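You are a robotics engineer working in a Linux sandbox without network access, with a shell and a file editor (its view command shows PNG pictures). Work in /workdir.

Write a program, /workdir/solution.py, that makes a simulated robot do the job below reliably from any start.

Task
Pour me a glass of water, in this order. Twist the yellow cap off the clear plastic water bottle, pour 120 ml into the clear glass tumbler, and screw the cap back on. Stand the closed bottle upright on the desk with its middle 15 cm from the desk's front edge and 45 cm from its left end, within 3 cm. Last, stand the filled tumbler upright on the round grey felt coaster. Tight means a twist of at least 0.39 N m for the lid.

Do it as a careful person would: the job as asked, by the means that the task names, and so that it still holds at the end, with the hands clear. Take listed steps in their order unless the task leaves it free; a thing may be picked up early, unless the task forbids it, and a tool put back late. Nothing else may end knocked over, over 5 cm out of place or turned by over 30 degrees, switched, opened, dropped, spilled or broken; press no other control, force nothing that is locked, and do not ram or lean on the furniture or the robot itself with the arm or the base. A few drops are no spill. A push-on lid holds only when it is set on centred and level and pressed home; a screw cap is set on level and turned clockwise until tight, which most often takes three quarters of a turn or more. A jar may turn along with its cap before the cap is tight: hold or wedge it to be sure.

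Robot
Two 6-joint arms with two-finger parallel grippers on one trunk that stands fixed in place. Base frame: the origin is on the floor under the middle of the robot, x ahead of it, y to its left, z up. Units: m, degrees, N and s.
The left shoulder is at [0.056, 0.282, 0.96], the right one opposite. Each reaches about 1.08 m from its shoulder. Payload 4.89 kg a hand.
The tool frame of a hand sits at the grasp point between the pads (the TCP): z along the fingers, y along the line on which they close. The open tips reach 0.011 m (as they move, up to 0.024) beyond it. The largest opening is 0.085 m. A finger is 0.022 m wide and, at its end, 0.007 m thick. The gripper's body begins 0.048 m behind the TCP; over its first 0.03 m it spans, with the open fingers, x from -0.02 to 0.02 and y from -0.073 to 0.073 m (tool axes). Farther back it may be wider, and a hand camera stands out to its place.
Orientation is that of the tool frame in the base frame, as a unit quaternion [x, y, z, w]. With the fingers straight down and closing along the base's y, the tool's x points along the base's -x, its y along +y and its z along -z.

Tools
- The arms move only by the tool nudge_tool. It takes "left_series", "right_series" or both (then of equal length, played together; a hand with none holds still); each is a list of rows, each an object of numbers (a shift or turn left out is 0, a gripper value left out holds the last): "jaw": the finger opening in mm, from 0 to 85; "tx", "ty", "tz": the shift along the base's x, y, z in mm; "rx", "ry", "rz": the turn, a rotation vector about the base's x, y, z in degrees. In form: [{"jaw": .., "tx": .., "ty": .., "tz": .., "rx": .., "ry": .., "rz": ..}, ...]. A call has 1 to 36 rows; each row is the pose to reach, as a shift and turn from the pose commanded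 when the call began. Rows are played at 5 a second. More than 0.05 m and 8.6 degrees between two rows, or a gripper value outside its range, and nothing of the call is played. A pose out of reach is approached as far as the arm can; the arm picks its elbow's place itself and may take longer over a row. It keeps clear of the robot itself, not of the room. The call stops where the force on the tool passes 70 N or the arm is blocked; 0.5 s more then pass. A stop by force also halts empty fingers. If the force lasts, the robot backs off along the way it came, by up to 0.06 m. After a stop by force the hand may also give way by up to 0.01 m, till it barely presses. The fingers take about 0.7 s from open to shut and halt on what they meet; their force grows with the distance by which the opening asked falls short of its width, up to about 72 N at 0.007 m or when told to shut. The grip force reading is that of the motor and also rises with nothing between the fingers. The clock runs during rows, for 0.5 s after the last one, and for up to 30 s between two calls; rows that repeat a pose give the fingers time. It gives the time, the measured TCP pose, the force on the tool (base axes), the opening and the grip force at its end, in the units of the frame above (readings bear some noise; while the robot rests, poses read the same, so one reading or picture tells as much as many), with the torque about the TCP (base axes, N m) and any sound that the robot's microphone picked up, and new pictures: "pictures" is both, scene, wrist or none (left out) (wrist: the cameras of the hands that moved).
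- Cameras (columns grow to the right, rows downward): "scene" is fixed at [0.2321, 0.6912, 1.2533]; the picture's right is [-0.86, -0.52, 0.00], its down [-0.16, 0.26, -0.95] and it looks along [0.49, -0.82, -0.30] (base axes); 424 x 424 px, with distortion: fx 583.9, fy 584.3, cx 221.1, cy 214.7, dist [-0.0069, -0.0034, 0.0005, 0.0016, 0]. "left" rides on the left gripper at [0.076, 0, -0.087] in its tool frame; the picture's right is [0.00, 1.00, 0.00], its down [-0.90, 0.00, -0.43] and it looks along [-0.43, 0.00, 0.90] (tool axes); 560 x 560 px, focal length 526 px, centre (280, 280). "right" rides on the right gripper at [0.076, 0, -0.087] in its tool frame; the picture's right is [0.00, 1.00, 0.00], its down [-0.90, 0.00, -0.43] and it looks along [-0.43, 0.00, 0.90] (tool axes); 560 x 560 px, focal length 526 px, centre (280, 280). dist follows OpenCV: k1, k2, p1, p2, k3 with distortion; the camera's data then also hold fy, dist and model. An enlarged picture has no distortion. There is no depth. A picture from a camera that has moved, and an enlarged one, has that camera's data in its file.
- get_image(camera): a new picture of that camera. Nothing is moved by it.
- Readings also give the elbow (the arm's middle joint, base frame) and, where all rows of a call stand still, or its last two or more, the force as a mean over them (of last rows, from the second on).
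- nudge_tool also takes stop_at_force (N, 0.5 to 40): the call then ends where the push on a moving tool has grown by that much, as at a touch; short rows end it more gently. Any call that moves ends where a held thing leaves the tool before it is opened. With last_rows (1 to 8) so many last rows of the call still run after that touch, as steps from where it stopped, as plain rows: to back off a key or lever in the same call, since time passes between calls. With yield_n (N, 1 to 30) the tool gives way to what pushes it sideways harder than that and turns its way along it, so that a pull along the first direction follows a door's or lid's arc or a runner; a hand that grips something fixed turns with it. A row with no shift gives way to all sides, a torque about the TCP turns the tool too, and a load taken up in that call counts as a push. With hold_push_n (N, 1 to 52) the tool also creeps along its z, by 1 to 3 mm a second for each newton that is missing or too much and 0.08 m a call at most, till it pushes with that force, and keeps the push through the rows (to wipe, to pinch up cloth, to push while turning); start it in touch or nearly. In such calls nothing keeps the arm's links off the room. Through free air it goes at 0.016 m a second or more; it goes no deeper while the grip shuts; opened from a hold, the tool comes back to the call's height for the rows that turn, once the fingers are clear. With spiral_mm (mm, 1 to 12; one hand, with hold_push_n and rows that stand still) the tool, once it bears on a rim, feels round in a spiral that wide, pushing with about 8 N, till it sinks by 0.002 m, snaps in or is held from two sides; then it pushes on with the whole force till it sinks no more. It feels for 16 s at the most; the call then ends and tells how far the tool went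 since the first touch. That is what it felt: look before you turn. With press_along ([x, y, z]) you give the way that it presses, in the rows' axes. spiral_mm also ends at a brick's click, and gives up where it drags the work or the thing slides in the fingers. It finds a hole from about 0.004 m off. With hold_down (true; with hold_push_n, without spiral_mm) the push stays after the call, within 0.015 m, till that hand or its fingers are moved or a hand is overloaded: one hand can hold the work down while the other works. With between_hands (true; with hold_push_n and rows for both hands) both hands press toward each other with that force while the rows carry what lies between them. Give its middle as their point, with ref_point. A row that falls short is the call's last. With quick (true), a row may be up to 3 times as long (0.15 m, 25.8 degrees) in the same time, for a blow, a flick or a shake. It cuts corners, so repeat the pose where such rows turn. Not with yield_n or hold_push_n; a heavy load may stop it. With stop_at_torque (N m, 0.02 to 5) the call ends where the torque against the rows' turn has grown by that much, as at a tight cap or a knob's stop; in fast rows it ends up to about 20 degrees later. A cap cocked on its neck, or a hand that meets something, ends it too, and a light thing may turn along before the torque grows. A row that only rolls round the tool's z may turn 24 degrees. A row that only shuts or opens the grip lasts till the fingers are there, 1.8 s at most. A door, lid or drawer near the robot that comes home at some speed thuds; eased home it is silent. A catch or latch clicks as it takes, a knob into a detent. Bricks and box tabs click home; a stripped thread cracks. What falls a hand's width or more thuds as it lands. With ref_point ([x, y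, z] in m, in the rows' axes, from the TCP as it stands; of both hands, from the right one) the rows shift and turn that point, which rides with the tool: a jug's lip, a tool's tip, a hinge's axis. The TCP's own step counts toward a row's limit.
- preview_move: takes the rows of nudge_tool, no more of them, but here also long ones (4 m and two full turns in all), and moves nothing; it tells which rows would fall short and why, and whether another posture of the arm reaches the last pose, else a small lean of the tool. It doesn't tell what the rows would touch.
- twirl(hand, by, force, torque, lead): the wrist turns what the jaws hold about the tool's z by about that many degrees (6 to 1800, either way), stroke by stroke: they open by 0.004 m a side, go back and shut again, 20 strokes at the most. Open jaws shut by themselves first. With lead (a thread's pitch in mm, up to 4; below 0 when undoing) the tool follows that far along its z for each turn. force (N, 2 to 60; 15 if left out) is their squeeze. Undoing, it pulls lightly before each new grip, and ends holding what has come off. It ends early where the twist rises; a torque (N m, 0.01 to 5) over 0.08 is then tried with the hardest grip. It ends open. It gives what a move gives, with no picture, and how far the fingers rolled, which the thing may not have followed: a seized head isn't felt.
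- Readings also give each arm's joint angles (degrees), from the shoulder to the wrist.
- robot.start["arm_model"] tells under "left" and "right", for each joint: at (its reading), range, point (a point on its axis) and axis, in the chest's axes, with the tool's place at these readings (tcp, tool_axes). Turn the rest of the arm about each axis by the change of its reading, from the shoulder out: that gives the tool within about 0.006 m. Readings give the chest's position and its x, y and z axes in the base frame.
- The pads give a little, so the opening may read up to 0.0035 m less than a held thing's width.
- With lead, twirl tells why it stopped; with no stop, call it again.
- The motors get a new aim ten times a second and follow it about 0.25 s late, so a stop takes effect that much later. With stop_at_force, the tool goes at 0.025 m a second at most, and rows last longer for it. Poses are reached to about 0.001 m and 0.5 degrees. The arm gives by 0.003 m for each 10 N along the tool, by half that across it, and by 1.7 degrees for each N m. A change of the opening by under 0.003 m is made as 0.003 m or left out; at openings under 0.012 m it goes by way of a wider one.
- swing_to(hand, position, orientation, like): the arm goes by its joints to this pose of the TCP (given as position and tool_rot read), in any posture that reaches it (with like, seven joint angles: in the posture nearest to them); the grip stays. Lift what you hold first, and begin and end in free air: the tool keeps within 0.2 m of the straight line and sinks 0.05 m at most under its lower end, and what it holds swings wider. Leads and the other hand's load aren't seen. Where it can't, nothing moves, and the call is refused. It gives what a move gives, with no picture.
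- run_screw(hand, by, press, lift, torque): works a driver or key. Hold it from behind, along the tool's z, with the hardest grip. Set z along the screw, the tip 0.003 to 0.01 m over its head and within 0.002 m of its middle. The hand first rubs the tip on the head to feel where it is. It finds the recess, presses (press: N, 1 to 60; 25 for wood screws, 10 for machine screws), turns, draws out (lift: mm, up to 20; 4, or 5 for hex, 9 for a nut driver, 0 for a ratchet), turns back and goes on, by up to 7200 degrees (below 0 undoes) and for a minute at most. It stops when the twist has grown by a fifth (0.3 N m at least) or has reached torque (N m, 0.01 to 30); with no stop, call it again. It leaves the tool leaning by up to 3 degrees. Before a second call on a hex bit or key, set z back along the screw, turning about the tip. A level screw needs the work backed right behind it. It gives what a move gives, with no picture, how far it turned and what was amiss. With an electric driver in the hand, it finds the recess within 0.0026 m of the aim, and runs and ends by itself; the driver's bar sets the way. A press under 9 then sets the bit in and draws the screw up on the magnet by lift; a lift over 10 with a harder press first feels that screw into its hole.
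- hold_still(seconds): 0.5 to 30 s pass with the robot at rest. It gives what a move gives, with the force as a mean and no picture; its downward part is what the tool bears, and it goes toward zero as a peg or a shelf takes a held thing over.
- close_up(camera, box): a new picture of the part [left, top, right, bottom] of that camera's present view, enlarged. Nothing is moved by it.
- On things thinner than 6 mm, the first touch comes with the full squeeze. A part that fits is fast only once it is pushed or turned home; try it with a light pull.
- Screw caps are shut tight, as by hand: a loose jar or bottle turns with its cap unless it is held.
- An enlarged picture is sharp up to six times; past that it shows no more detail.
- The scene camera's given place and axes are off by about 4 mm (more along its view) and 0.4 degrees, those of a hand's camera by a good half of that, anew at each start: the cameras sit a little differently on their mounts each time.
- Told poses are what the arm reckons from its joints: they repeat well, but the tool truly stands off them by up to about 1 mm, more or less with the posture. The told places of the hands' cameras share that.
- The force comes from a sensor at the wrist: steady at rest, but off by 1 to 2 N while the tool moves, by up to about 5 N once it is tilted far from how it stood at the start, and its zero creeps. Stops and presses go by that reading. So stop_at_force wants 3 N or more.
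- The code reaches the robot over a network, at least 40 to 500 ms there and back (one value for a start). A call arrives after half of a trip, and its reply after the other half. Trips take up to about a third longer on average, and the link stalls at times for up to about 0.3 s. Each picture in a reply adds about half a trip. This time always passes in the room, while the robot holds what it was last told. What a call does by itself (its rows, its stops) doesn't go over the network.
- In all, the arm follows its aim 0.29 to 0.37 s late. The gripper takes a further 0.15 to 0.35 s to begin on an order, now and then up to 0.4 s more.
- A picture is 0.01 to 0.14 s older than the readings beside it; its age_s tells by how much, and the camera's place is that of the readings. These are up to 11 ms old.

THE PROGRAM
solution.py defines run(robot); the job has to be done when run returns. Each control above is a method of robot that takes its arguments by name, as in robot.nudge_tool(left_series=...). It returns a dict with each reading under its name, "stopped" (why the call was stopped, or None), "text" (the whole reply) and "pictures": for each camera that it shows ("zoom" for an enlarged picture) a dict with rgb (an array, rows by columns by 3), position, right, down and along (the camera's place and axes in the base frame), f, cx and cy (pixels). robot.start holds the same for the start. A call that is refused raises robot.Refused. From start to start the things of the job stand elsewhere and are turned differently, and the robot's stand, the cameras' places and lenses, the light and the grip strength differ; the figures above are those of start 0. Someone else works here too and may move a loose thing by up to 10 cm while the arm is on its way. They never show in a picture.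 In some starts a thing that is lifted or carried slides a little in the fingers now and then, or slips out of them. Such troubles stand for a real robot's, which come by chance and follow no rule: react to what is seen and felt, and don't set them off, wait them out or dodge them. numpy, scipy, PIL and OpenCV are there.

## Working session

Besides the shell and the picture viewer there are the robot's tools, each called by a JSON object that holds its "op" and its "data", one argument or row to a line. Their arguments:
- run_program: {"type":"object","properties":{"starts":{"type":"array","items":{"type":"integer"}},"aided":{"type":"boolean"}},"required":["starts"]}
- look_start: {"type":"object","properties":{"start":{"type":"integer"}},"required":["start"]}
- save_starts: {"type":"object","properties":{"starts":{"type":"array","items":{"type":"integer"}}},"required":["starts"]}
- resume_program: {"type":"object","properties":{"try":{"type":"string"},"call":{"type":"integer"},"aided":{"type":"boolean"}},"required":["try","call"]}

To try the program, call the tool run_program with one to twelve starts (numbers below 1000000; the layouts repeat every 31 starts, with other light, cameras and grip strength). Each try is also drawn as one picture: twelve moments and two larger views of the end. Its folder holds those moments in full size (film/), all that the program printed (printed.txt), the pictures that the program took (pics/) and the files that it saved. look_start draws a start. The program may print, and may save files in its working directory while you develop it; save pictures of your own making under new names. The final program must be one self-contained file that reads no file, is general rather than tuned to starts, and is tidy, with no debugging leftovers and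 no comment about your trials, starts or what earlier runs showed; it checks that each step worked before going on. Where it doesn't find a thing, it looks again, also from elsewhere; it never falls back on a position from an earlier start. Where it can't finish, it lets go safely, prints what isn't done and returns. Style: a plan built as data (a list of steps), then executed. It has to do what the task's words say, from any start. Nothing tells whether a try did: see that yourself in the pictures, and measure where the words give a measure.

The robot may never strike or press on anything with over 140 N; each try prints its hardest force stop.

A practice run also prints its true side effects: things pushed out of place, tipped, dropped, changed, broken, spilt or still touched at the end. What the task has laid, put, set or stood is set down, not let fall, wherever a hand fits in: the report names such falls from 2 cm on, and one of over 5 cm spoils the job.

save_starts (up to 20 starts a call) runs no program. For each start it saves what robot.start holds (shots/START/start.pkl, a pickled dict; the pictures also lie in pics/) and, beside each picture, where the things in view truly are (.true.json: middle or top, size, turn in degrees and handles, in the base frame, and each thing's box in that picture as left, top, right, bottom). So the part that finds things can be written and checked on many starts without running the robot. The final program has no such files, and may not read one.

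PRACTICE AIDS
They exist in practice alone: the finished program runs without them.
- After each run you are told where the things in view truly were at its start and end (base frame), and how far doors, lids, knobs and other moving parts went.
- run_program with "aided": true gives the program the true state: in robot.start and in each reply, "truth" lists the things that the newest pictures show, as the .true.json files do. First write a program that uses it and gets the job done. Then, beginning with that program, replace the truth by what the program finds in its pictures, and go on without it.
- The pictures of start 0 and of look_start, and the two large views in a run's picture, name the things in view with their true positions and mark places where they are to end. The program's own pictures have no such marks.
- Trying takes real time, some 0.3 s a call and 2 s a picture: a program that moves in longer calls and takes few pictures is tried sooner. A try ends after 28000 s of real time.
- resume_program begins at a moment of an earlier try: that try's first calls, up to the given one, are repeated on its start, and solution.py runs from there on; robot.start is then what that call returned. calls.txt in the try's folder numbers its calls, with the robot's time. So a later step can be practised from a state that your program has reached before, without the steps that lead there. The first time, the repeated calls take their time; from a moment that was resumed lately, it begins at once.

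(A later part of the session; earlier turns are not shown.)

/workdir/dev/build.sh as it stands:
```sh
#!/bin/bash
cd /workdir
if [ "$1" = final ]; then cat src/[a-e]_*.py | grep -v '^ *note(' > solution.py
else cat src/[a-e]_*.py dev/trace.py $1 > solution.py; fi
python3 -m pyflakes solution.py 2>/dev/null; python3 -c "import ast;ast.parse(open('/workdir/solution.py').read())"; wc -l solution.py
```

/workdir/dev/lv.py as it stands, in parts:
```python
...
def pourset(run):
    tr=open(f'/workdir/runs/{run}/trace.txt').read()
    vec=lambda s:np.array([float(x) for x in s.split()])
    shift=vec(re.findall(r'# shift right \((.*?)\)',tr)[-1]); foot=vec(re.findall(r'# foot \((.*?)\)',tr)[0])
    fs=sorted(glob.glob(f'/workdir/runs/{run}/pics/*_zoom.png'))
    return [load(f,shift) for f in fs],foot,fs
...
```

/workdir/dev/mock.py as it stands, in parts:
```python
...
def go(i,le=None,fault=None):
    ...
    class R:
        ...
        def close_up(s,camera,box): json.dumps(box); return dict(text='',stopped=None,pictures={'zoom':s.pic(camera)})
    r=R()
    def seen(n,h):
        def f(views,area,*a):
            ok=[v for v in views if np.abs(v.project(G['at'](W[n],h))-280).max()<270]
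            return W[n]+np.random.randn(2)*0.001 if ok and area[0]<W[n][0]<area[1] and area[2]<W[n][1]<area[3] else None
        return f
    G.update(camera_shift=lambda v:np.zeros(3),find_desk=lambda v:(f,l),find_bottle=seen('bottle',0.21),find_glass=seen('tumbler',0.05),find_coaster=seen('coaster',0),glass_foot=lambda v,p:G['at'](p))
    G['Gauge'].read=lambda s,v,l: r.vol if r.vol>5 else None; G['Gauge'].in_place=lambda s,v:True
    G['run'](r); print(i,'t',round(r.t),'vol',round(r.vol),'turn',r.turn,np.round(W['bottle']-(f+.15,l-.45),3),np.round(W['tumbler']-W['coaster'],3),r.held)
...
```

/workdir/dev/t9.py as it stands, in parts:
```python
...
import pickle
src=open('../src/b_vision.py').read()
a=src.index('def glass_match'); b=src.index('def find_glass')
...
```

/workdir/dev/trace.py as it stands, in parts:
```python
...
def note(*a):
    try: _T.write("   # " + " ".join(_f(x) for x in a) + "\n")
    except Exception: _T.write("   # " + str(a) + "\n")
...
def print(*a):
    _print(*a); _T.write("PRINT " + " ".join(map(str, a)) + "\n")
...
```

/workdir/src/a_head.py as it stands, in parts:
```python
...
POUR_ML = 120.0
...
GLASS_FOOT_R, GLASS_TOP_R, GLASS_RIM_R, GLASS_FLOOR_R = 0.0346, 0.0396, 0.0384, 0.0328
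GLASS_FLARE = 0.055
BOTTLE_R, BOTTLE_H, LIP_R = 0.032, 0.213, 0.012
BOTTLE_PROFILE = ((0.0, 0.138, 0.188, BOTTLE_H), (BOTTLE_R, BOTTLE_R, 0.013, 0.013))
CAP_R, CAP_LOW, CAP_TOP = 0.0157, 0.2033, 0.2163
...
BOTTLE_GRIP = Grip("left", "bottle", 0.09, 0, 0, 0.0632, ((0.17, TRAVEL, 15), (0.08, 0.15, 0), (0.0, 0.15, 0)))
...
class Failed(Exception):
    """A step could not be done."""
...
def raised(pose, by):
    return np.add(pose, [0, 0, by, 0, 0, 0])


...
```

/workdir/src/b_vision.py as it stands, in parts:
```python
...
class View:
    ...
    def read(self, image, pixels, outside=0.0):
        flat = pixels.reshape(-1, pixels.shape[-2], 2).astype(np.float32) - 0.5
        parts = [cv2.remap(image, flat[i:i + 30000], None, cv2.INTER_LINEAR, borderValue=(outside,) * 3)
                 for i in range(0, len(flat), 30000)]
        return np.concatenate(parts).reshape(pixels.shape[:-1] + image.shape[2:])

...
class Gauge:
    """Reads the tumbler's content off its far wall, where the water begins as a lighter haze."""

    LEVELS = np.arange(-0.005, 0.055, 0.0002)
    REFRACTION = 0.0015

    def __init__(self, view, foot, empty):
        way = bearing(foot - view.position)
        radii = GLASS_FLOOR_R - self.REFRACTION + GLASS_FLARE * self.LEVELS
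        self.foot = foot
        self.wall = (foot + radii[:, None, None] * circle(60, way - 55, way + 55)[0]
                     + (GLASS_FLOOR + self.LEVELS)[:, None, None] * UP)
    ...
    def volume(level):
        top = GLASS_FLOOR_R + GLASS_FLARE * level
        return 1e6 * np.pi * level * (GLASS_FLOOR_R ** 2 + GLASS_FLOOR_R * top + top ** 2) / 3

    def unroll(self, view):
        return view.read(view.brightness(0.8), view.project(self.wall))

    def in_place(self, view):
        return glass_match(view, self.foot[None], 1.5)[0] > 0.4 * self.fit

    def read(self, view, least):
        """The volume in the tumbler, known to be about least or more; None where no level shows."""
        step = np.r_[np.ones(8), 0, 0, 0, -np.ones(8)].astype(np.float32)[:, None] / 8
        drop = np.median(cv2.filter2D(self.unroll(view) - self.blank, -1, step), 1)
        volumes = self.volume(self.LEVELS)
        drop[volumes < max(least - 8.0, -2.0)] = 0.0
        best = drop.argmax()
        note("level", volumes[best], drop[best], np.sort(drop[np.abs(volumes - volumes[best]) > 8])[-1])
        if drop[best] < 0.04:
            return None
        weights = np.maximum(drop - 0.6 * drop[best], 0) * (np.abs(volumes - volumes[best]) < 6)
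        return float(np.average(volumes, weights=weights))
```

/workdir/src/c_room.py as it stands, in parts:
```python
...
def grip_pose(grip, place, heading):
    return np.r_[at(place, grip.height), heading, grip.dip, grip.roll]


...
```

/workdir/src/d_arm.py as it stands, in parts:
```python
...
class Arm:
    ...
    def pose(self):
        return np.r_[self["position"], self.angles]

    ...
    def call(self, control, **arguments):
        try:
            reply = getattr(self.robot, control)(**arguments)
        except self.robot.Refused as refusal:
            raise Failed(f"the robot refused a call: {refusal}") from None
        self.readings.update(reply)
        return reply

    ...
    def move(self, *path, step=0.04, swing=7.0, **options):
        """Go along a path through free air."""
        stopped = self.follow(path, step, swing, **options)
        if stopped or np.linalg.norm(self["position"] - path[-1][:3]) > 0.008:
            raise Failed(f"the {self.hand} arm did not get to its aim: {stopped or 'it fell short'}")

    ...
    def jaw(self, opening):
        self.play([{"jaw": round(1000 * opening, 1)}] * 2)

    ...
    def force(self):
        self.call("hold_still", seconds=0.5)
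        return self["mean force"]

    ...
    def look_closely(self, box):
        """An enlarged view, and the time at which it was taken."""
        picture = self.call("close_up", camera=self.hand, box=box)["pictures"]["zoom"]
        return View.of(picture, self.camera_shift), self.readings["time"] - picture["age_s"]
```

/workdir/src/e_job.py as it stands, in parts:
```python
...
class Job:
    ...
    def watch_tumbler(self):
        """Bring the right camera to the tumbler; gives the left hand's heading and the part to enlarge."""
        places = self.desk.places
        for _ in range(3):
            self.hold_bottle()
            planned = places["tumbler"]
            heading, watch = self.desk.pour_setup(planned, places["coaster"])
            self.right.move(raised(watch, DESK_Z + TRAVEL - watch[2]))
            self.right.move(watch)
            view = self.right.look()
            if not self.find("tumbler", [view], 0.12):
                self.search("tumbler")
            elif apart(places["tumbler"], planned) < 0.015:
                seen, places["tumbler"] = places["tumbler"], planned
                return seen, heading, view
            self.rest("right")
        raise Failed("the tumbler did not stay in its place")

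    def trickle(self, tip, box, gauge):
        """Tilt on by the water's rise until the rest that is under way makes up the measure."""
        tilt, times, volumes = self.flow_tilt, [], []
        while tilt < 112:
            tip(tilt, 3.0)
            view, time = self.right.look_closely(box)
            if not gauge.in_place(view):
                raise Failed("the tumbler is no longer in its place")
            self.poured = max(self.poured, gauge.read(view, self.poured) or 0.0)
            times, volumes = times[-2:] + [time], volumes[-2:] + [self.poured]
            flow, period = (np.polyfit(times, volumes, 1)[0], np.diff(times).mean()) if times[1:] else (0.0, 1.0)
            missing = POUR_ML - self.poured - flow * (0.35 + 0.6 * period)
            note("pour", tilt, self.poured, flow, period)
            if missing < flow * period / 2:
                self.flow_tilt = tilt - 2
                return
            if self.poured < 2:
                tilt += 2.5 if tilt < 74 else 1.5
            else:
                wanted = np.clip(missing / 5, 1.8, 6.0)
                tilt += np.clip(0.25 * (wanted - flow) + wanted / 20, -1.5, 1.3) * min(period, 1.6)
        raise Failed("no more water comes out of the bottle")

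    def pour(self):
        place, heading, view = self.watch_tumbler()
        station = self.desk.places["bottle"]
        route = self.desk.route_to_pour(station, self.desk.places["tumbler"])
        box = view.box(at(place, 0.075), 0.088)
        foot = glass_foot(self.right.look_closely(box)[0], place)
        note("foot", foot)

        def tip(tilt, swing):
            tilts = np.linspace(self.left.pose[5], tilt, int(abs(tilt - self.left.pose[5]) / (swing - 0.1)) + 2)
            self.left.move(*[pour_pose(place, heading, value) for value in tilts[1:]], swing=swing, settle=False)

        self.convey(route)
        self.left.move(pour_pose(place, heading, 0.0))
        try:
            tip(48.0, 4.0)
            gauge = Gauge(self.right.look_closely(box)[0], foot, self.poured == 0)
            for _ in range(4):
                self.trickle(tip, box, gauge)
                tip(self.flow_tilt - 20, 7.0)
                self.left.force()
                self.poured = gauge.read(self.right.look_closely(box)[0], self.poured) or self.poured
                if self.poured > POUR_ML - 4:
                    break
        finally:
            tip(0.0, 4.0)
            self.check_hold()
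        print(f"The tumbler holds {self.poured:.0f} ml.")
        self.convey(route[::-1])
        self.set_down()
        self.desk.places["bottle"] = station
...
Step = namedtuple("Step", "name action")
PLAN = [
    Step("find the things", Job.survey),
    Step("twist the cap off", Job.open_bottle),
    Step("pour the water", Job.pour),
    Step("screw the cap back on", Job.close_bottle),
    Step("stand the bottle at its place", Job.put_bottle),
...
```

View /workdir/pics/m1.png

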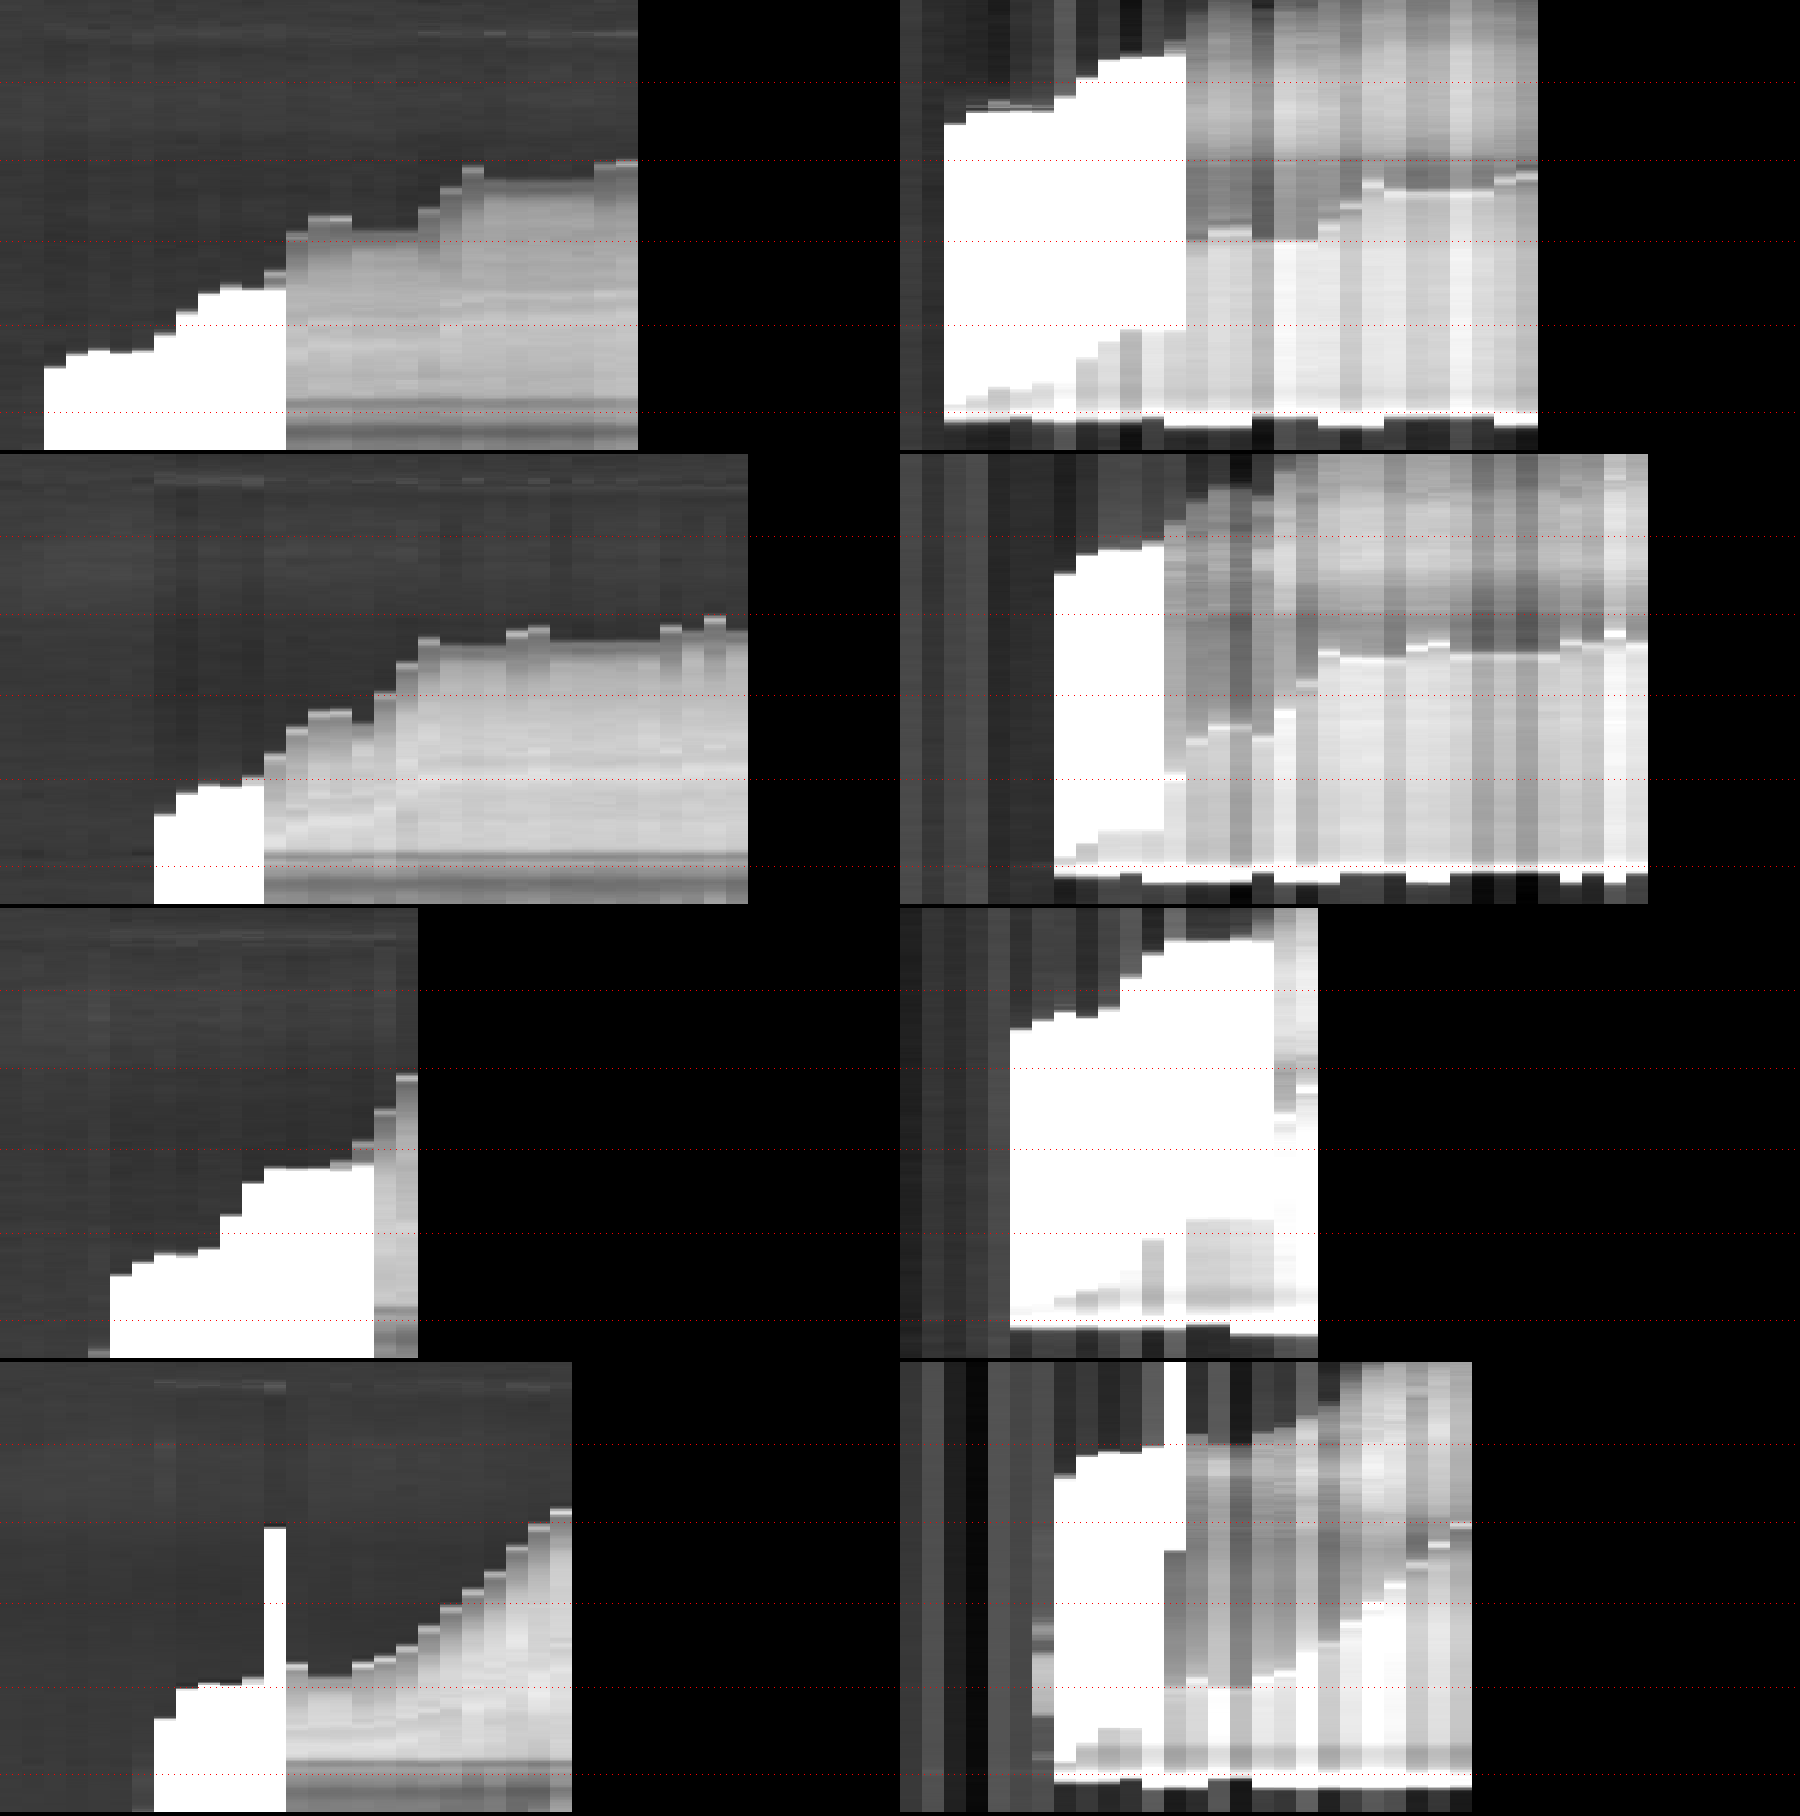

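```bash
cd /workdir; python3 - <<'E'
p='src/b_vision.py'; s=open(p).read()
a=s.index('    def read(self, view, least):')
s=s[:a]+'''    def read(self, view):
        """The volume under the highest step from light to dark; 0 where no water shows."""
        step = np.r_[np.ones(8), 0, 0, 0, -np.ones(8)].astype(np.float32)[:, None] / 8
        drop = np.median(cv2.filter2D(self.unroll(view) - self.blank, -1, step), 1)
        steps = np.flatnonzero(drop > 0.055)
        note("level", drop.max())
        if not len(steps):
            return 0.0
        near = slice(max(steps[-1] - 12, 0), steps[-1] + 4)
        weights = np.maximum(drop[near] - 0.6 * drop[near].max(), 0)
        return float(self.volume(np.average(self.LEVELS[near], weights=weights)))
'''
s=s.replace("LEVELS = np.arange(-0.005, 0.055, 0.0002)","LEVELS = np.arange(0.0, 0.048, 0.0002)")
open(p,'w').write(s)
p='src/e_job.py'; s=open(p).read()
a=s.index('    def trickle('); b=s.index('    def pour(self)')
s=s[:a]+'''    def trickle(self, tip, box, gauge):
        """Tilt on, no faster than the water rises, until the measure is about full or the level is lost."""
        tilt, levels, times = self.flow_tilt, [], []
        while tilt < 112:
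            tip(tilt, 3.0)
            view, time = self.right.look_closely(box)
            if not gauge.in_place(view):
                raise Failed("the tumbler is no longer in its place")
            levels, times = levels[-2:] + [gauge.read(view)], times[-2:] + [time]
            flow = (levels[-1] - levels[0]) / max(time - times[0], 1.0)
            missing = POUR_ML + RIPPLE_ML - levels[-1]
            note("pour", tilt, levels[-1], flow, time)
            if missing < 1.3 * np.clip(flow, 2.0, 15.0) or levels[-1] < levels[0] - 15:
                self.flow_tilt = tilt - 1.0
                return
            wanted = np.clip(missing / 7, 2.5, 7.0)
            if not levels[-1]:
                tilt += 2.5 if tilt < 68 else 1.5
            elif flow < wanted:
                tilt += 0.085 * wanted + 0.1
        raise Failed("no more water comes out of the bottle")

'''+s[b:]
s=s.replace('''                self.left.force()
                self.poured = gauge.read(self.right.look_closely(box)[0], self.poured) or self.poured
''','''                for _ in range(3):
                    self.left.call("hold_still", seconds=1.0)
                    self.poured = gauge.read(self.right.look_closely(box)[0]) or self.poured
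                    note("calm", self.poured)
''')
open(p,'w').write(s)
p='src/a_head.py'; s=open(p).read()
s=s.replace("GLASS_FLARE = 0.055\n","GLASS_FLARE = 0.055\nRIPPLE_ML = 7.0\n")
open(p,'w').write(s)
p='dev/mock.py'; s=open(p).read()
s=s.replace("lambda s,v,l: r.vol if r.vol>5 else None","lambda s,v: r.vol+7*(r.R['left'][2,0]<0.35) if r.vol>5 else 0.0")
open(p,'w').write(s)
E
cat > dev/weigh.py <<'E'


def _weigh(job):
    arm = job.left
    for k in range(3):
        arm.move(raised(arm.pose, 0.003), step=0.005)
        arm.call("hold_still", seconds=0.5)
        arm.call("hold_still", seconds=2.0); a = arm["mean force"][2]
        arm.jaw(BOTTLE_GRIP.width + 0.006)
        arm.call("hold_still", seconds=2.0); b = arm["mean force"][2]
        note("weight", b - a)
        arm.move(grip_pose(BOTTLE_GRIP, arm.pose[:2], arm.pose[3]), step=0.005)
        arm.jaw(BOTTLE_GRIP.width - 0.007)
PLAN[2:3] = [Step("w", _weigh), PLAN[2], Step("w", _weigh)]
E
dev/build.sh dev/weigh.py; cd dev; python3 mock.py 0 1
python3 - <<'E'
from lv import *
for run in ['011_start0','011_start1','011_start2','011_start3']:
    V,foot,fs=pourset(run); g=Gauge(V[1],foot,True); print(run,[round(g.read(v)) for v in V])
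E
for s in 0 1 2 3; do grep -E "# (neck|touch|seat|turned|more|set down)|spiral" ../runs/011_start$s/trace.txt | cut -c1-150| tr '\n' ' '; echo; done
```

```text
1259 solution.py
The tumbler holds 118 ml.
Done.
0 t 318 vol 118 turn 330.98931424249685 [ 0. -0.] [ 0.001 -0.   ] {'left': None, 'right': None}
The tumbler holds 119 ml.
Done.
1 t 345 vol 119 turn 331.00433451179424 [ 0. -0.] [ 0.001 -0.001] {'left': None, 'right': None}
011_start0 [0, 0, 0, 0, 0, 0, 0, 0, 0, 20, 26, 28, 27, 27, 35, 45, 55, 57, 56, 67, 85, 94, 94, 84, 85, 85, 97, 108, 118, 109, 109, 109, 109, 109, 120, 122]
011_start1 [0, 0, 0, 0, 0, 0, 0, 0, 0, 0, 0, 0, 0, 0, 23, 33, 36, 36, 39, 53, 65, 73, 74, 66, 82, 97, 109, 103, 103, 103, 113, 115, 105, 106, 106, 106, 105, 116, 111, 120, 111]
011_start2 [0, 0, 0, 0, 0, 0, 0, 0, 0, 0, 0, 0, 20, 25, 29, 29, 32, 48, 63, 71, 70, 70, 72, 85, 101, 118]
011_start3 [0, 0, 0, 0, 0, 0, 0, 0, 0, 0, 0, 0, 0, 0, 24, 38, 41, 40, 42, 116, 52, 44, 44, 53, 56, 61, 70, 80, 88, 97, 110, 120, 128]
   # set down 0.0009    # neck ((0.7284 0.0589) (0.7276 0.0627))    # set down 0.0007    # neck ((0.7275 0.0631) (0.7288 0.0593))    # touch 0.2311    # seat 0.2311 (0.0002 0.0005)    # turned 253.0000 -0.3900 0.2286    # more 0.1300    # more 0.4900    # more 0.6100    # set down 0.0008    # set down 0.0055 
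   # set down 0.0005    # set down -0.0003    # neck ((0.7632 -0.0221) (0.7626 -0.0185))    # set down 0.0051    # neck ((0.7627 -0.0194) (0.7631 -0.0228))    # touch 0.2303    # seat 0.2303 (0.0006 -0.0001)    # turned 336.0000 0.0300 0.2215    # turned 375.0000 -0.2800 0.2215    # more 0.3000    # more 0.4200    # more 0.5200    # more 0.5000    # more 0.6400    # set down -0.0004    # set down 0.0048 
   # set down 0.0001    # set down -0.0002    # neck ((0.7494 -0.0605) (0.7490 -0.0579))    # set down -0.0001    # neck ((0.7489 -0.0586) (0.7496 -0.0610))    # touch 0.2308    # seat 0.2308 (0.0007 0.0002)    # turned 254.0000 -0.3800 0.2280    # more 0.2600    # more 0.5000    # more 0.5500    # set down 0.0001    # set down 0.0053 
   # set down -0.0002    # set down 0.0003    # neck ((0.8011 -0.0610) (0.8004 -0.0584))    # set down 0.0016    # neck ((0.8003 -0.0582) (0.8013 -0.0608))    # touch 0.2272    # seat 0.2272 (-0.0000 -0.0002)    # turned 304.0000 -0.4000 0.2148    # more 0.3400    # more 0.4700    # more 0.5700    # set down -0.0003    # set down 0.0052 
```

```bash
cd /workdir; for s in 1 3; do echo == $s; grep -n "" runs/011_start$s/trace.txt | sed -n '/# neck/,/# foot/p' | grep -E " r n=|T lid" | head -14 | cut -c1-210;  sed -n '/PRINT The tumbler holds/,/# plan ((/p' runs/011_start$s/trace.txt | cut -c1-210 | sed -n '/# neck/,$p'; done; ls runs/011_start3/pics/*right.png runs/011_start1/pics/*right.png
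```

```text
== 1
78:49 t=89.7 [147] nudge  r n=3  p=[0.7624, -0.0198, 1.01] j6=89.9 w=0.0851 F=[0.3, 0.4, -0.7] M=[-0.05, 0.03, 0.0]
79:50 t=91.5 [150] nudge  r n=2 49.2 p=[0.7625, -0.02, 1.01] j6=90.4 w=0.049 F=[-0.1, 0.5, -0.5] M=[-0.07, -0.02, 0.0]
80:51 t=92.6 [153] nudge  r n=2  p=[0.7625, -0.02, 1.01] j6=89.9 w=0.049 F=[0.3, 0.5, -0.8] M=[-0.06, 0.02, 0.0]
81:52 t=94.5 [158] nudge  r n=6  p=[0.7629, -0.0201, 1.0096] j6=168.2 w=0.049 F=[1.3, 0.4, -0.2] M=[-0.05, 0.17, 0.01]
82:53 t=96.7 [164] nudge {'stop_at_force': 6.0} r n=7  p=[0.7624, -0.0204, 0.9781] j6=168.1 w=0.049 F=[0.5, 0.0, -1.1] M=[0.02, 0.06, 0.01]
83:54 t=99.0 [170] nudge  r n=2 23.2 p=[0.7625, -0.0205, 0.9783] j6=167.6 w=0.0312 F=[0.7, 0.3, -1.0] M=[-0.04, 0.1, 0.0]
84:55 t=101.0 [177] nudge  r n=6  p=[0.7626, -0.0206, 0.9786] j6=138.0 w=0.0312 F=[-0.8, -0.2, 1.5] M=[-0.03, -0.09, -0.01]
85:56 t=103.5 [186] nudge  r n=9  p=[0.7629, -0.0201, 0.9803] j6=-6.1 w=0.0312 F=[0.0, 1.2, 1.9] M=[-0.07, 0.0, -0.05]
86:57 t=106.0 [196] nudge  r n=9  p=[0.7624, -0.0211, 0.9814] j6=-167.8 w=0.0312 F=[1.0, 2.5, 2.1] M=[0.03, 0.04, -0.02]
87:58 t=107.8 [203] nudge {'stop_at_force': 6.0} r n=5  p=[0.7633, -0.0202, 0.9938] j6=-167.8 w=0.0312 F=[-0.1, 0.1, -1.4] M=[-0.02, -0.02, -0.02]
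88:59 t=109.1 [207] nudge  r n=3  p=[0.762, -0.0201, 1.0605] j6=-167.8 w=0.0312 F=[-0.1, 0.7, -1.2] M=[-0.08, -0.01, -0.01]
91:      T lid [0.762, -0.02, 1.042] tilt 0 yaw 164.0 z [1.035, 1.049]
93:61 t=114.0 [226] nudge  r n=19  p=[0.7655, -0.1192, 1.0602] j6=-98.9 w=0.0312 F=[0.8, 0.0, -0.8] M=[0.03, 0.04, -0.02]
94:62 t=118.3 [241] nudge  r n=18  p=[0.7691, -0.2128, 1.06] j6=-33.0 w=0.0308 F=[1.0, -1.0, -1.3] M=[0.21, -0.01, 0.1]
   # neck ((0.7627 -0.0194) (0.7631 -0.0228))
168 t=223.8 [916] nudge  r n=6  p=[0.7497, 0.0175, 1.0351] j6=-164.9 w=0.0308 F=[-0.1, 0.1, -0.8] M=[0.0, -0.01, -0.02]
169 t=225.1 [921] nudge  r n=3  p=[0.7627, -0.0213, 0.9951] j6=-168.1 w=0.0308 F=[-0.3, 0.5, -0.8] M=[-0.07, -0.04, 0.0]
170 t=None [923] get_i {'camera': 'right'}
      T lid [0.764, -0.021, 0.984] tilt 1 yaw 162.0 z [0.978, 0.991]
171 t=228.4 [933] nudge {'stop_at_force': 5.0} r n=10  p=[0.7635, -0.0212, 0.9803] j6=-168.1 w=0.0308 F=[-0.3, -0.3, -0.4] M=[0.02, -0.05, 0.0] STOP stopped in row 10 (right hand): the force on the tool changed
   # touch 0.2303
   # seat 0.2303 (0.0006 -0.0001)
172 t=229.6 [937] hold_ {'seconds': 0.5} L[-5.21, -2.2, 0.77] R[-0.24, -0.35, -0.44]
173 t=233.6 [951] nudge {'stop_at_torque': 0.2, 'hold_push_n': 5} r n=16  p=[0.7635, -0.021, 0.9768] j6=-56.1 w=0.0308 F=[0.6, 0.5, -0.8] M=[-0.06, 0.11, 0.0]
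174 t=237.5 [967] nudge {'stop_at_torque': 0.2, 'hold_push_n': 5} r n=16  p=[0.7637, -0.0217, 0.9727] j6=56.2 w=0.0308 F=[1.7, -0.5, 5.5] M=[-0.05, 0.19, 0.03]
175 t=241.4 [983] nudge {'stop_at_torque': 0.2, 'hold_push_n': 5} r n=16  p=[0.7627, -0.0212, 0.9715] j6=167.8 w=0.0308 F=[0.0, -1.3, 5.1] M=[-0.11, -0.03, 0.02]
   # turned 336.0000 0.0300 0.2215
176 t=243.4 [987] nudge  r n=2 49.2 p=[0.7625, -0.0213, 0.9715] j6=167.9 w=0.0498 F=[0.5, 0.2, -0.3] M=[-0.03, 0.07, -0.02]
177 t=244.6 [990] nudge  r n=2  p=[0.764, -0.0205, 0.9689] j6=167.8 w=0.0498 F=[0.3, 0.5, -0.1] M=[-0.09, 0.04, -0.01]
178 t=246.7 [995] nudge  r n=7  p=[0.7639, -0.0203, 0.9692] j6=49.0 w=0.0498 F=[0.4, 0.1, -0.9] M=[-0.01, 0.06, -0.01]
179 t=248.7 [1000] nudge  r n=6  p=[0.7644, -0.0202, 0.9687] j6=-69.2 w=0.0498 F=[-0.6, 0.2, -0.4] M=[-0.02, -0.07, -0.02]
180 t=250.6 [1003] nudge  r n=6  p=[0.7636, -0.0214, 0.9685] j6=-167.9 w=0.0498 F=[0.3, 0.2, -1.3] M=[-0.04, 0.04, -0.02]
181 t=251.6 [1006] nudge {'stop_at_force': 6.0} r n=1  p=[0.7636, -0.0212, 0.972] j6=-167.8 w=0.0498 F=[0.8, -0.1, -0.3] M=[0.01, 0.1, -0.02]
182 t=253.9 [1010] nudge  r n=2 23.2 p=[0.7637, -0.0211, 0.972] j6=-167.8 w=0.0312 F=[0.3, 0.4, -1.0] M=[0.0, 0.03, -0.02]
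183 t=255.1 [1014] hold_ {'seconds': 0.5} L[-5.03, -2.83, 0.92] R[0.52, 0.22, -0.75]
184 t=257.2 [1020] nudge {'stop_at_torque': 0.2, 'hold_push_n': 5} r n=16  p=[0.7633, -0.0212, 0.9715] j6=-128.7 w=0.0312 F=[0.6, 0.8, -0.8] M=[-0.02, 0.07, -0.31] STOP stopped in row 8 (right hand): the torque
   # turned 375.0000 -0.2800 0.2215
185 t=258.2 [1024] nudge  r n=1  p=[0.7632, -0.0214, 0.9715] j6=-127.1 w=0.0312 F=[0.0, -1.0, -1.4] M=[0.02, 0.05, 0.27]
   # more 0.3000
186 t=259.2 [1027] nudge  r n=1  p=[0.7632, -0.0214, 0.9715] j6=-123.0 w=0.0312 F=[1.0, -0.8, -0.4] M=[0.06, 0.14, 0.39]
   # more 0.4200
187 t=260.1 [1029] nudge  r n=1  p=[0.7632, -0.0216, 0.9714] j6=-119.9 w=0.0312 F=[0.2, -0.3, -0.5] M=[-0.04, 0.03, 0.49]
   # more 0.5200
188 t=261.1 [1032] nudge  r n=1  p=[0.7632, -0.0216, 0.9715] j6=-117.1 w=0.0312 F=[0.4, -1.1, 0.0] M=[0.1, 0.14, 0.47]
   # more 0.5000
189 t=262.1 [1035] nudge  r n=1  p=[0.7632, -0.0216, 0.9714] j6=-114.3 w=0.0312 F=[0.6, -0.5, -0.5] M=[0.01, 0.08, 0.61]
   # more 0.6400
190 t=264.0 [1039] nudge  r n=2 85.0 p=[0.7632, -0.0216, 0.9715] j6=-113.1 w=0.0847 F=[0.6, -0.1, -0.9] M=[0.01, 0.08, -0.01]
191 t=265.4 [1044] nudge  r n=3  p=[0.7635, -0.0209, 1.0348] j6=-114.1 w=0.0847 F=[0.4, 0.0, -0.8] M=[-0.01, 0.05, -0.01]
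192 t=None [1046] get_i {'camera': 'right'}
      T water bottle [0.762, -0.021, 0.856] tilt 0 yaw -167.0 z [0.75, 0.963]
      T lid [0.762, -0.021, 0.96] tilt 0 yaw 135.0 z [0.954, 0.967]
193 t=270.8 [1063] nudge  r n=22  p=[0.5002, -0.3298, 1.1502] j6=-5.8 w=0.0847 F=[0.9, 1.1, -0.6] M=[-0.14, 0.12, -0.02]
   # plan ((l:bottle (((0.7636 -0.0206) -32.0551) ((0.8240 0.0520) -25.7190))))
== 3
95:57 t=98.3 [204] nudge  r n=3  p=[0.8005, -0.0594, 1.01] j6=89.9 w=0.0851 F=[-0.1, -0.3, 0.1] M=[0.05, -0.04, 0.03]
96:58 t=100.1 [209] nudge  r n=2 49.2 p=[0.8005, -0.0594, 1.0099] j6=89.9 w=0.0492 F=[0.1, 0.1, 0.8] M=[-0.01, 0.0, 0.04]
97:59 t=101.2 [211] nudge  r n=2  p=[0.8005, -0.0595, 1.0099] j6=89.9 w=0.0492 F=[0.2, -0.1, 0.3] M=[0.01, 0.0, 0.04]
98:60 t=103.2 [217] nudge  r n=6  p=[0.8008, -0.0595, 1.0104] j6=168.3 w=0.0492 F=[-0.5, 0.5, 0.2] M=[-0.06, -0.09, 0.02]
99:61 t=105.3 [224] nudge {'stop_at_force': 6.0} r n=7  p=[0.8006, -0.0596, 0.9776] j6=167.9 w=0.0492 F=[-0.4, 0.4, 0.9] M=[-0.06, -0.03, 0.03]
100:62 t=107.7 [231] nudge  r n=2 23.2 p=[0.8005, -0.0596, 0.9778] j6=167.8 w=0.0313 F=[-0.1, 0.8, 0.3] M=[-0.12, 0.01, 0.07]
101:63 t=109.6 [237] nudge  r n=6  p=[0.8006, -0.0594, 0.978] j6=138.1 w=0.0313 F=[-1.3, -0.2, 0.7] M=[-0.06, -0.16, 0.0]
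102:64 t=112.2 [245] nudge  r n=9  p=[0.8005, -0.0594, 0.9794] j6=-5.9 w=0.0313 F=[-0.6, -0.3, 3.3] M=[0.14, 0.13, -0.02]
103:65 t=114.7 [253] nudge  r n=9  p=[0.8005, -0.0595, 0.9805] j6=-168.3 w=0.0313 F=[-0.5, -0.1, 2.8] M=[0.0, -0.1, 0.01]
104:66 t=116.5 [259] nudge {'stop_at_force': 6.0} r n=5  p=[0.8011, -0.0602, 0.994] j6=-167.8 w=0.0313 F=[-0.1, -0.2, 0.1] M=[0.03, -0.02, 0.03]
105:67 t=117.8 [265] nudge  r n=3  p=[0.8005, -0.0596, 1.0598] j6=-167.6 w=0.0308 F=[0.0, -0.1, -0.7] M=[0.02, -0.01, -0.02]
108:      T lid [0.8, -0.059, 1.044] tilt 0 yaw 32.0 z [1.038, 1.051]
110:69 t=122.5 [282] nudge  r n=19  p=[0.791, -0.1586, 1.0599] j6=-100.2 w=0.0308 F=[1.5, -0.5, 0.3] M=[0.04, 0.26, 0.06]
111:70 t=126.8 [298] nudge  r n=18  p=[0.7829, -0.2523, 1.0598] j6=-35.3 w=0.0308 F=[1.3, -1.0, 0.6] M=[0.02, 0.22, 0.15]
   # neck ((0.8003 -0.0582) (0.8013 -0.0608))
158 t=209.0 [823] nudge  r n=6  p=[0.79, -0.0209, 1.0348] j6=-165.0 w=0.0308 F=[0.5, -0.3, 0.1] M=[0.04, 0.08, 0.02]
159 t=210.4 [828] nudge  r n=3  p=[0.8006, -0.0596, 0.9948] j6=-167.9 w=0.0308 F=[-0.4, 0.3, 1.0] M=[-0.06, -0.04, 0.04]
160 t=None [829] get_i {'camera': 'right'}
      T water bottle [0.801, -0.059, 0.856] tilt 0 yaw 67.0 z [0.75, 0.963]
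      T lid [0.8, -0.06, 0.99] tilt 0 yaw 31.0 z [0.984, 0.997]
161 t=213.0 [837] nudge {'stop_at_force': 5.0} r n=9  p=[0.8008, -0.0597, 0.9772] j6=-168.4 w=0.0308 F=[-0.5, 0.2, 0.3] M=[-0.05, -0.06, 0.05]
   # touch 0.2272
   # seat 0.2272 (-0.0000 -0.0002)
162 t=214.1 [840] hold_ {'seconds': 0.5} L[-4.55, -1.06, -1.9] R[-0.21, -0.04, 0.56]
163 t=218.3 [853] nudge {'stop_at_torque': 0.2, 'hold_push_n': 5} r n=16  p=[0.8009, -0.0597, 0.9668] j6=-55.8 w=0.0308 F=[-1.2, -0.7, 4.4] M=[0.02, -0.06, 0.06]
164 t=222.3 [868] nudge {'stop_at_torque': 0.2, 'hold_push_n': 5} r n=16  p=[0.801, -0.0593, 0.9657] j6=55.7 w=0.0308 F=[-1.3, -0.3, 3.2] M=[-0.02, 0.03, 0.05]
165 t=225.5 [883] nudge {'stop_at_torque': 0.2, 'hold_push_n': 5} r n=16  p=[0.8004, -0.0597, 0.9648] j6=135.8 w=0.0308 F=[-0.2, 0.2, 1.0] M=[0.02, -0.03, -0.36] STOP stopped in row 14 (right hand): the torque 
   # turned 304.0000 -0.4000 0.2148
166 t=226.8 [887] nudge  r n=1  p=[0.8005, -0.0596, 0.9648] j6=137.4 w=0.0308 F=[-0.7, 0.0, -0.2] M=[-0.01, -0.1, 0.38]
   # more 0.3400
167 t=227.8 [891] nudge  r n=1  p=[0.8002, -0.0597, 0.9648] j6=142.0 w=0.0308 F=[-0.5, -0.7, 0.5] M=[-0.04, 0.08, 0.51]
   # more 0.4700
168 t=228.7 [895] nudge  r n=1  p=[0.7999, -0.0598, 0.9648] j6=145.1 w=0.0308 F=[0.3, 0.8, 0.5] M=[-0.27, 0.16, 0.61]
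   # more 0.5700
169 t=230.7 [901] nudge  r n=2 85.0 p=[0.8001, -0.0597, 0.965] j6=145.5 w=0.0851 F=[-0.5, -0.2, 0.4] M=[0.04, -0.08, 0.02]
170 t=232.0 [905] nudge  r n=3  p=[0.8008, -0.0593, 1.0347] j6=145.0 w=0.0851 F=[-0.1, 0.6, -0.2] M=[-0.08, -0.03, -0.01]
171 t=None [906] get_i {'camera': 'right'}
      T water bottle [0.8, -0.059, 0.857] tilt 0 yaw 66.0 z [0.75, 0.963]
      T lid [0.8, -0.059, 0.96] tilt 0 yaw 79.0 z [0.954, 0.967]
172 t=235.5 [917] nudge  r n=13  p=[0.6508, -0.1954, 1.1047] j6=72.7 w=0.0851 F=[0.0, 0.7, 0.4] M=[-0.11, 0.0, 0.01]
173 t=238.8 [929] nudge  r n=13  p=[0.5001, -0.3293, 1.1504] j6=-5.4 w=0.0851 F=[0.2, 0.6, 0.0] M=[-0.07, 0.01, 0.04]
   # plan ((l:bottle (((0.8008 -0.0595) -32.9139) ((0.8260 0.0020) -28.6209))))
runs/011_start1/pics/000_right.png
runs/011_start1/pics/013_right.png
runs/011_start1/pics/016_right.png
runs/011_start1/pics/020_right.png
runs/011_start1/pics/022_right.png
runs/011_start1/pics/024_right.png
runs/011_start1/pics/056_right.png
runs/011_start1/pics/061_right.png
runs/011_start1/pics/076_right.png
runs/011_start1/pics/083_right.png
runs/011_start1/pics/191_right.png
runs/011_start1/pics/195_right.png
runs/011_start1/pics/199_right.png
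runs/011_start1/pics/224_right.png
runs/011_start1/pics/235_right.png
runs/011_start1/pics/237_right.png
runs/011_start1/pics/239_right.png
runs/011_start1/pics/241_right.png
runs/011_start1/pics/250_right.png
runs/011_start3/pics/000_right.png
runs/011_start3/pics/013_right.png
runs/011_start3/pics/016_right.png
runs/011_start3/pics/020_right.png
runs/011_start3/pics/022_right.png
runs/011_start3/pics/024_right.png
runs/011_start3/pics/030_right.png
runs/011_start3/pics/032_right.png
runs/011_start3/pics/034_right.png
runs/011_start3/pics/066_right.png
runs/011_start3/pics/071_right.png
runs/011_start3/pics/086_right.png
runs/011_start3/pics/092_right.png
runs/011_start3/pics/180_right.png
runs/011_start3/pics/184_right.png
runs/011_start3/pics/188_right.png
runs/011_start3/pics/200_right.png
runs/011_start3/pics/213_right.png
runs/011_start3/pics/215_right.png
runs/011_start3/pics/217_right.png
runs/011_start3/pics/219_right.png
runs/011_start3/pics/228_right.png
```

{"op": "run_program", "data": {
  "starts": [4,5,6,7],
  "aided": true
}}

```text
start 4: the program ran to its end; ended at 364 s after 230 calls; force stops 0; side effects: none; picture: runs/012_start4/film.png
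truly, at the start (base frame, m): water bottle middle [0.943, -0.068, 0.856], turned -126.0 degrees; tumbler middle [0.855, -0.221, 0.796], turned 103.0 degrees; desk front strip top [0.76, -0.65, 0.75], turned -90.0 degrees; grey felt coaster middle [0.733, -0.345, 0.752], turned 84.0 degrees
truly, at the end (base frame, m): water bottle middle [0.781, -0.005, 0.856], turned -136.0 degrees; tumbler middle [0.733, -0.346, 0.801], turned 95.0 degrees; desk front strip top [0.76, -0.65, 0.75], turned -90.0 degrees; grey felt coaster middle [0.733, -0.345, 0.752], turned 84.0 degrees
truly, parts that move: remote battery cover slides from 0 (shut) to 50 (open) mm: 0 at the start, 0 to 0 on the way, 0 at the end; remote timer button slides from 0 (shut) to 2 (open) mm: -0 at the start, -0 to -0 on the way, -0 at the end; remote sleep button slides from 0 (shut) to 2 (open) mm: -0 at the start, -0 to -0 on the way, -0 at the end; remote swing button slides from 0 (shut) to 2 (open) mm: -0 at the start, -0 to -0 on the way, -0 at the end; control key slides from 0 (shut) to 4 (open) mm: -0 at the start, -0 to -0 on the way, -0 at the end; remote fan button slides from 0 (shut) to 2 (open) mm: -0 at the start, -0 to -0 on the way, -0 at the end; menu key slides from 0 (shut) to 4 (open) mm: -0 at the start, -0 to -0 on the way, -0 at the end; remote minus button slides from 0 (shut) to 2 (open) mm: -0 at the start, -0 to -0 on the way, -0 at the end
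The tumbler holds 122 ml.
Done.

start 5: the program ran to its end; ended at 387 s after 209 calls; force stops 0; side effects: none; picture: runs/012_start5/film.png
truly, at the start (base frame, m): water bottle middle [0.81, 0.089, 0.856], turned -11.0 degrees; tumbler middle [0.814, -0.084, 0.796], turned -81.0 degrees; desk front strip top [0.81, -0.55, 0.75], turned -90.0 degrees; grey felt coaster middle [0.84, -0.326, 0.752], turned 99.0 degrees; lid middle [0.81, 0.089, 0.96], turned -11.0 degrees
truly, at the end (base frame, m): water bottle middle [0.829, 0.099, 0.856], turned -8.0 degrees; tumbler middle [0.841, -0.324, 0.801], turned -97.0 degrees; desk front strip top [0.81, -0.55, 0.75], turned -90.0 degrees; grey felt coaster middle [0.84, -0.326, 0.752], turned 99.0 degrees; lid middle [0.829, 0.099, 0.96], turned 66.0 degrees
truly, parts that move: remote battery cover slides from 0 (shut) to 50 (open) mm: 0 at the start, 0 to 0 on the way, 0 at the end; remote sleep button slides from 0 (shut) to 2 (open) mm: -0 at the start, -0 to -0 on the way, -0 at the end; remote timer button slides from 0 (shut) to 2 (open) mm: -0 at the start, -0 to -0 on the way, -0 at the end; remote fan button slides from 0 (shut) to 2 (open) mm: -0 at the start, -0 to -0 on the way, -0 at the end; remote swing button slides from 0 (shut) to 2 (open) mm: -0 at the start, -0 to -0 on the way, -0 at the end; remote plus button slides from 0 (shut) to 2 (open) mm: -0 at the start, -0 to -0 on the way, -0 at the end; remote minus button slides from 0 (shut) to 2 (open) mm: -0 at the start, -0 to -0 on the way, -0 at the end; control key slides from 0 (shut) to 4 (open) mm: -0 at the start, -0 to -0 on the way, -0 at the end
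The tumbler holds 118 ml.
Done.

start 6: the program ran to its end; ended at 319 s after 222 calls; force stops 0; side effects: none; picture: runs/012_start6/film.png
truly, at the start (base frame, m): water bottle middle [0.865, 0.095, 0.856], turned -91.0 degrees; tumbler middle [0.787, -0.071, 0.796], turned 111.0 degrees; grey felt coaster middle [0.677, -0.178, 0.752], turned -7.0 degrees; lid middle [0.865, 0.095, 0.96], turned -91.0 degrees
truly, at the end (base frame, m): water bottle middle [0.781, 0.099, 0.856], turned -97.0 degrees; tumbler middle [0.677, -0.176, 0.801], turned 108.0 degrees; grey felt coaster middle [0.677, -0.178, 0.752], turned -7.0 degrees; lid middle [0.781, 0.099, 0.96], turned -19.0 degrees
truly, parts that move: remote battery cover slides from 0 (shut) to 50 (open) mm: 0 at the start, 0 to 0 on the way, 0 at the end; remote sleep button slides from 0 (shut) to 2 (open) mm: -0 at the start, -0 to -0 on the way, -0 at the end; remote timer button slides from 0 (shut) to 2 (open) mm: -0 at the start, -0 to -0 on the way, -0 at the end; remote fan button slides from 0 (shut) to 2 (open) mm: -0 at the start, -0 to -0 on the way, -0 at the end; remote swing button slides from 0 (shut) to 2 (open) mm: -0 at the start, -0 to -0 on the way, -0 at the end; remote plus button slides from 0 (shut) to 2 (open) mm: -0 at the start, -0 to -0 on the way, -0 at the end; remote minus button slides from 0 (shut) to 2 (open) mm: -0 at the start, -0 to -0 on the way, -0 at the end; control key slides from 0 (shut) to 4 (open) mm: -0 at the start, -0 to -0 on the way, -0 at the end
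The tumbler holds 120 ml.
Done.

start 7: the program ran to its end; ended at 428 s after 230 calls; force stops 0; side effects: none; picture: runs/012_start7/film.png
truly, at the start (base frame, m): water bottle middle [0.79, 0.343, 0.856], turned 85.0 degrees; tumbler middle [0.941, -0.11, 0.796], turned -166.0 degrees; grey felt coaster middle [0.79, -0.126, 0.752], turned -179.0 degrees; lid middle [0.79, 0.343, 0.96], turned 85.0 degrees
truly, at the end (base frame, m): water bottle middle [0.831, 0.1, 0.856], turned 73.0 degrees; tumbler middle [0.79, -0.125, 0.801], turned -163.0 degrees; grey felt coaster middle [0.79, -0.126, 0.752], turned -179.0 degrees; lid middle [0.831, 0.1, 0.96], turned 143.0 degrees
truly, parts that move: remote timer button slides from 0 (shut) to 2 (open) mm: -0 at the start, -0 to -0 on the way, -0 at the end; remote sleep button slides from 0 (shut) to 2 (open) mm: -0 at the start, -0 to -0 on the way, -0 at the end; control key slides from 0 (shut) to 4 (open) mm: -0 at the start, -0 to -0 on the way, -0 at the end; remote swing button slides from 0 (shut) to 2 (open) mm: -0 at the start, -0 to -0 on the way, -0 at the end; remote fan button slides from 0 (shut) to 2 (open) mm: -0 at the start, -0 to -0 on the way, -0 at the end; menu key slides from 0 (shut) to 4 (open) mm: -0 at the start, -0 to -0 on the way, -0 at the end; remote battery cover slides from 0 (shut) to 50 (open) mm: 0 at the start, 0 to 0 on the way, 0 at the end; remote minus button slides from 0 (shut) to 2 (open) mm: -0 at the start, -0 to -0 on the way, -0 at the end
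The tumbler holds 126 ml.
Done.
```

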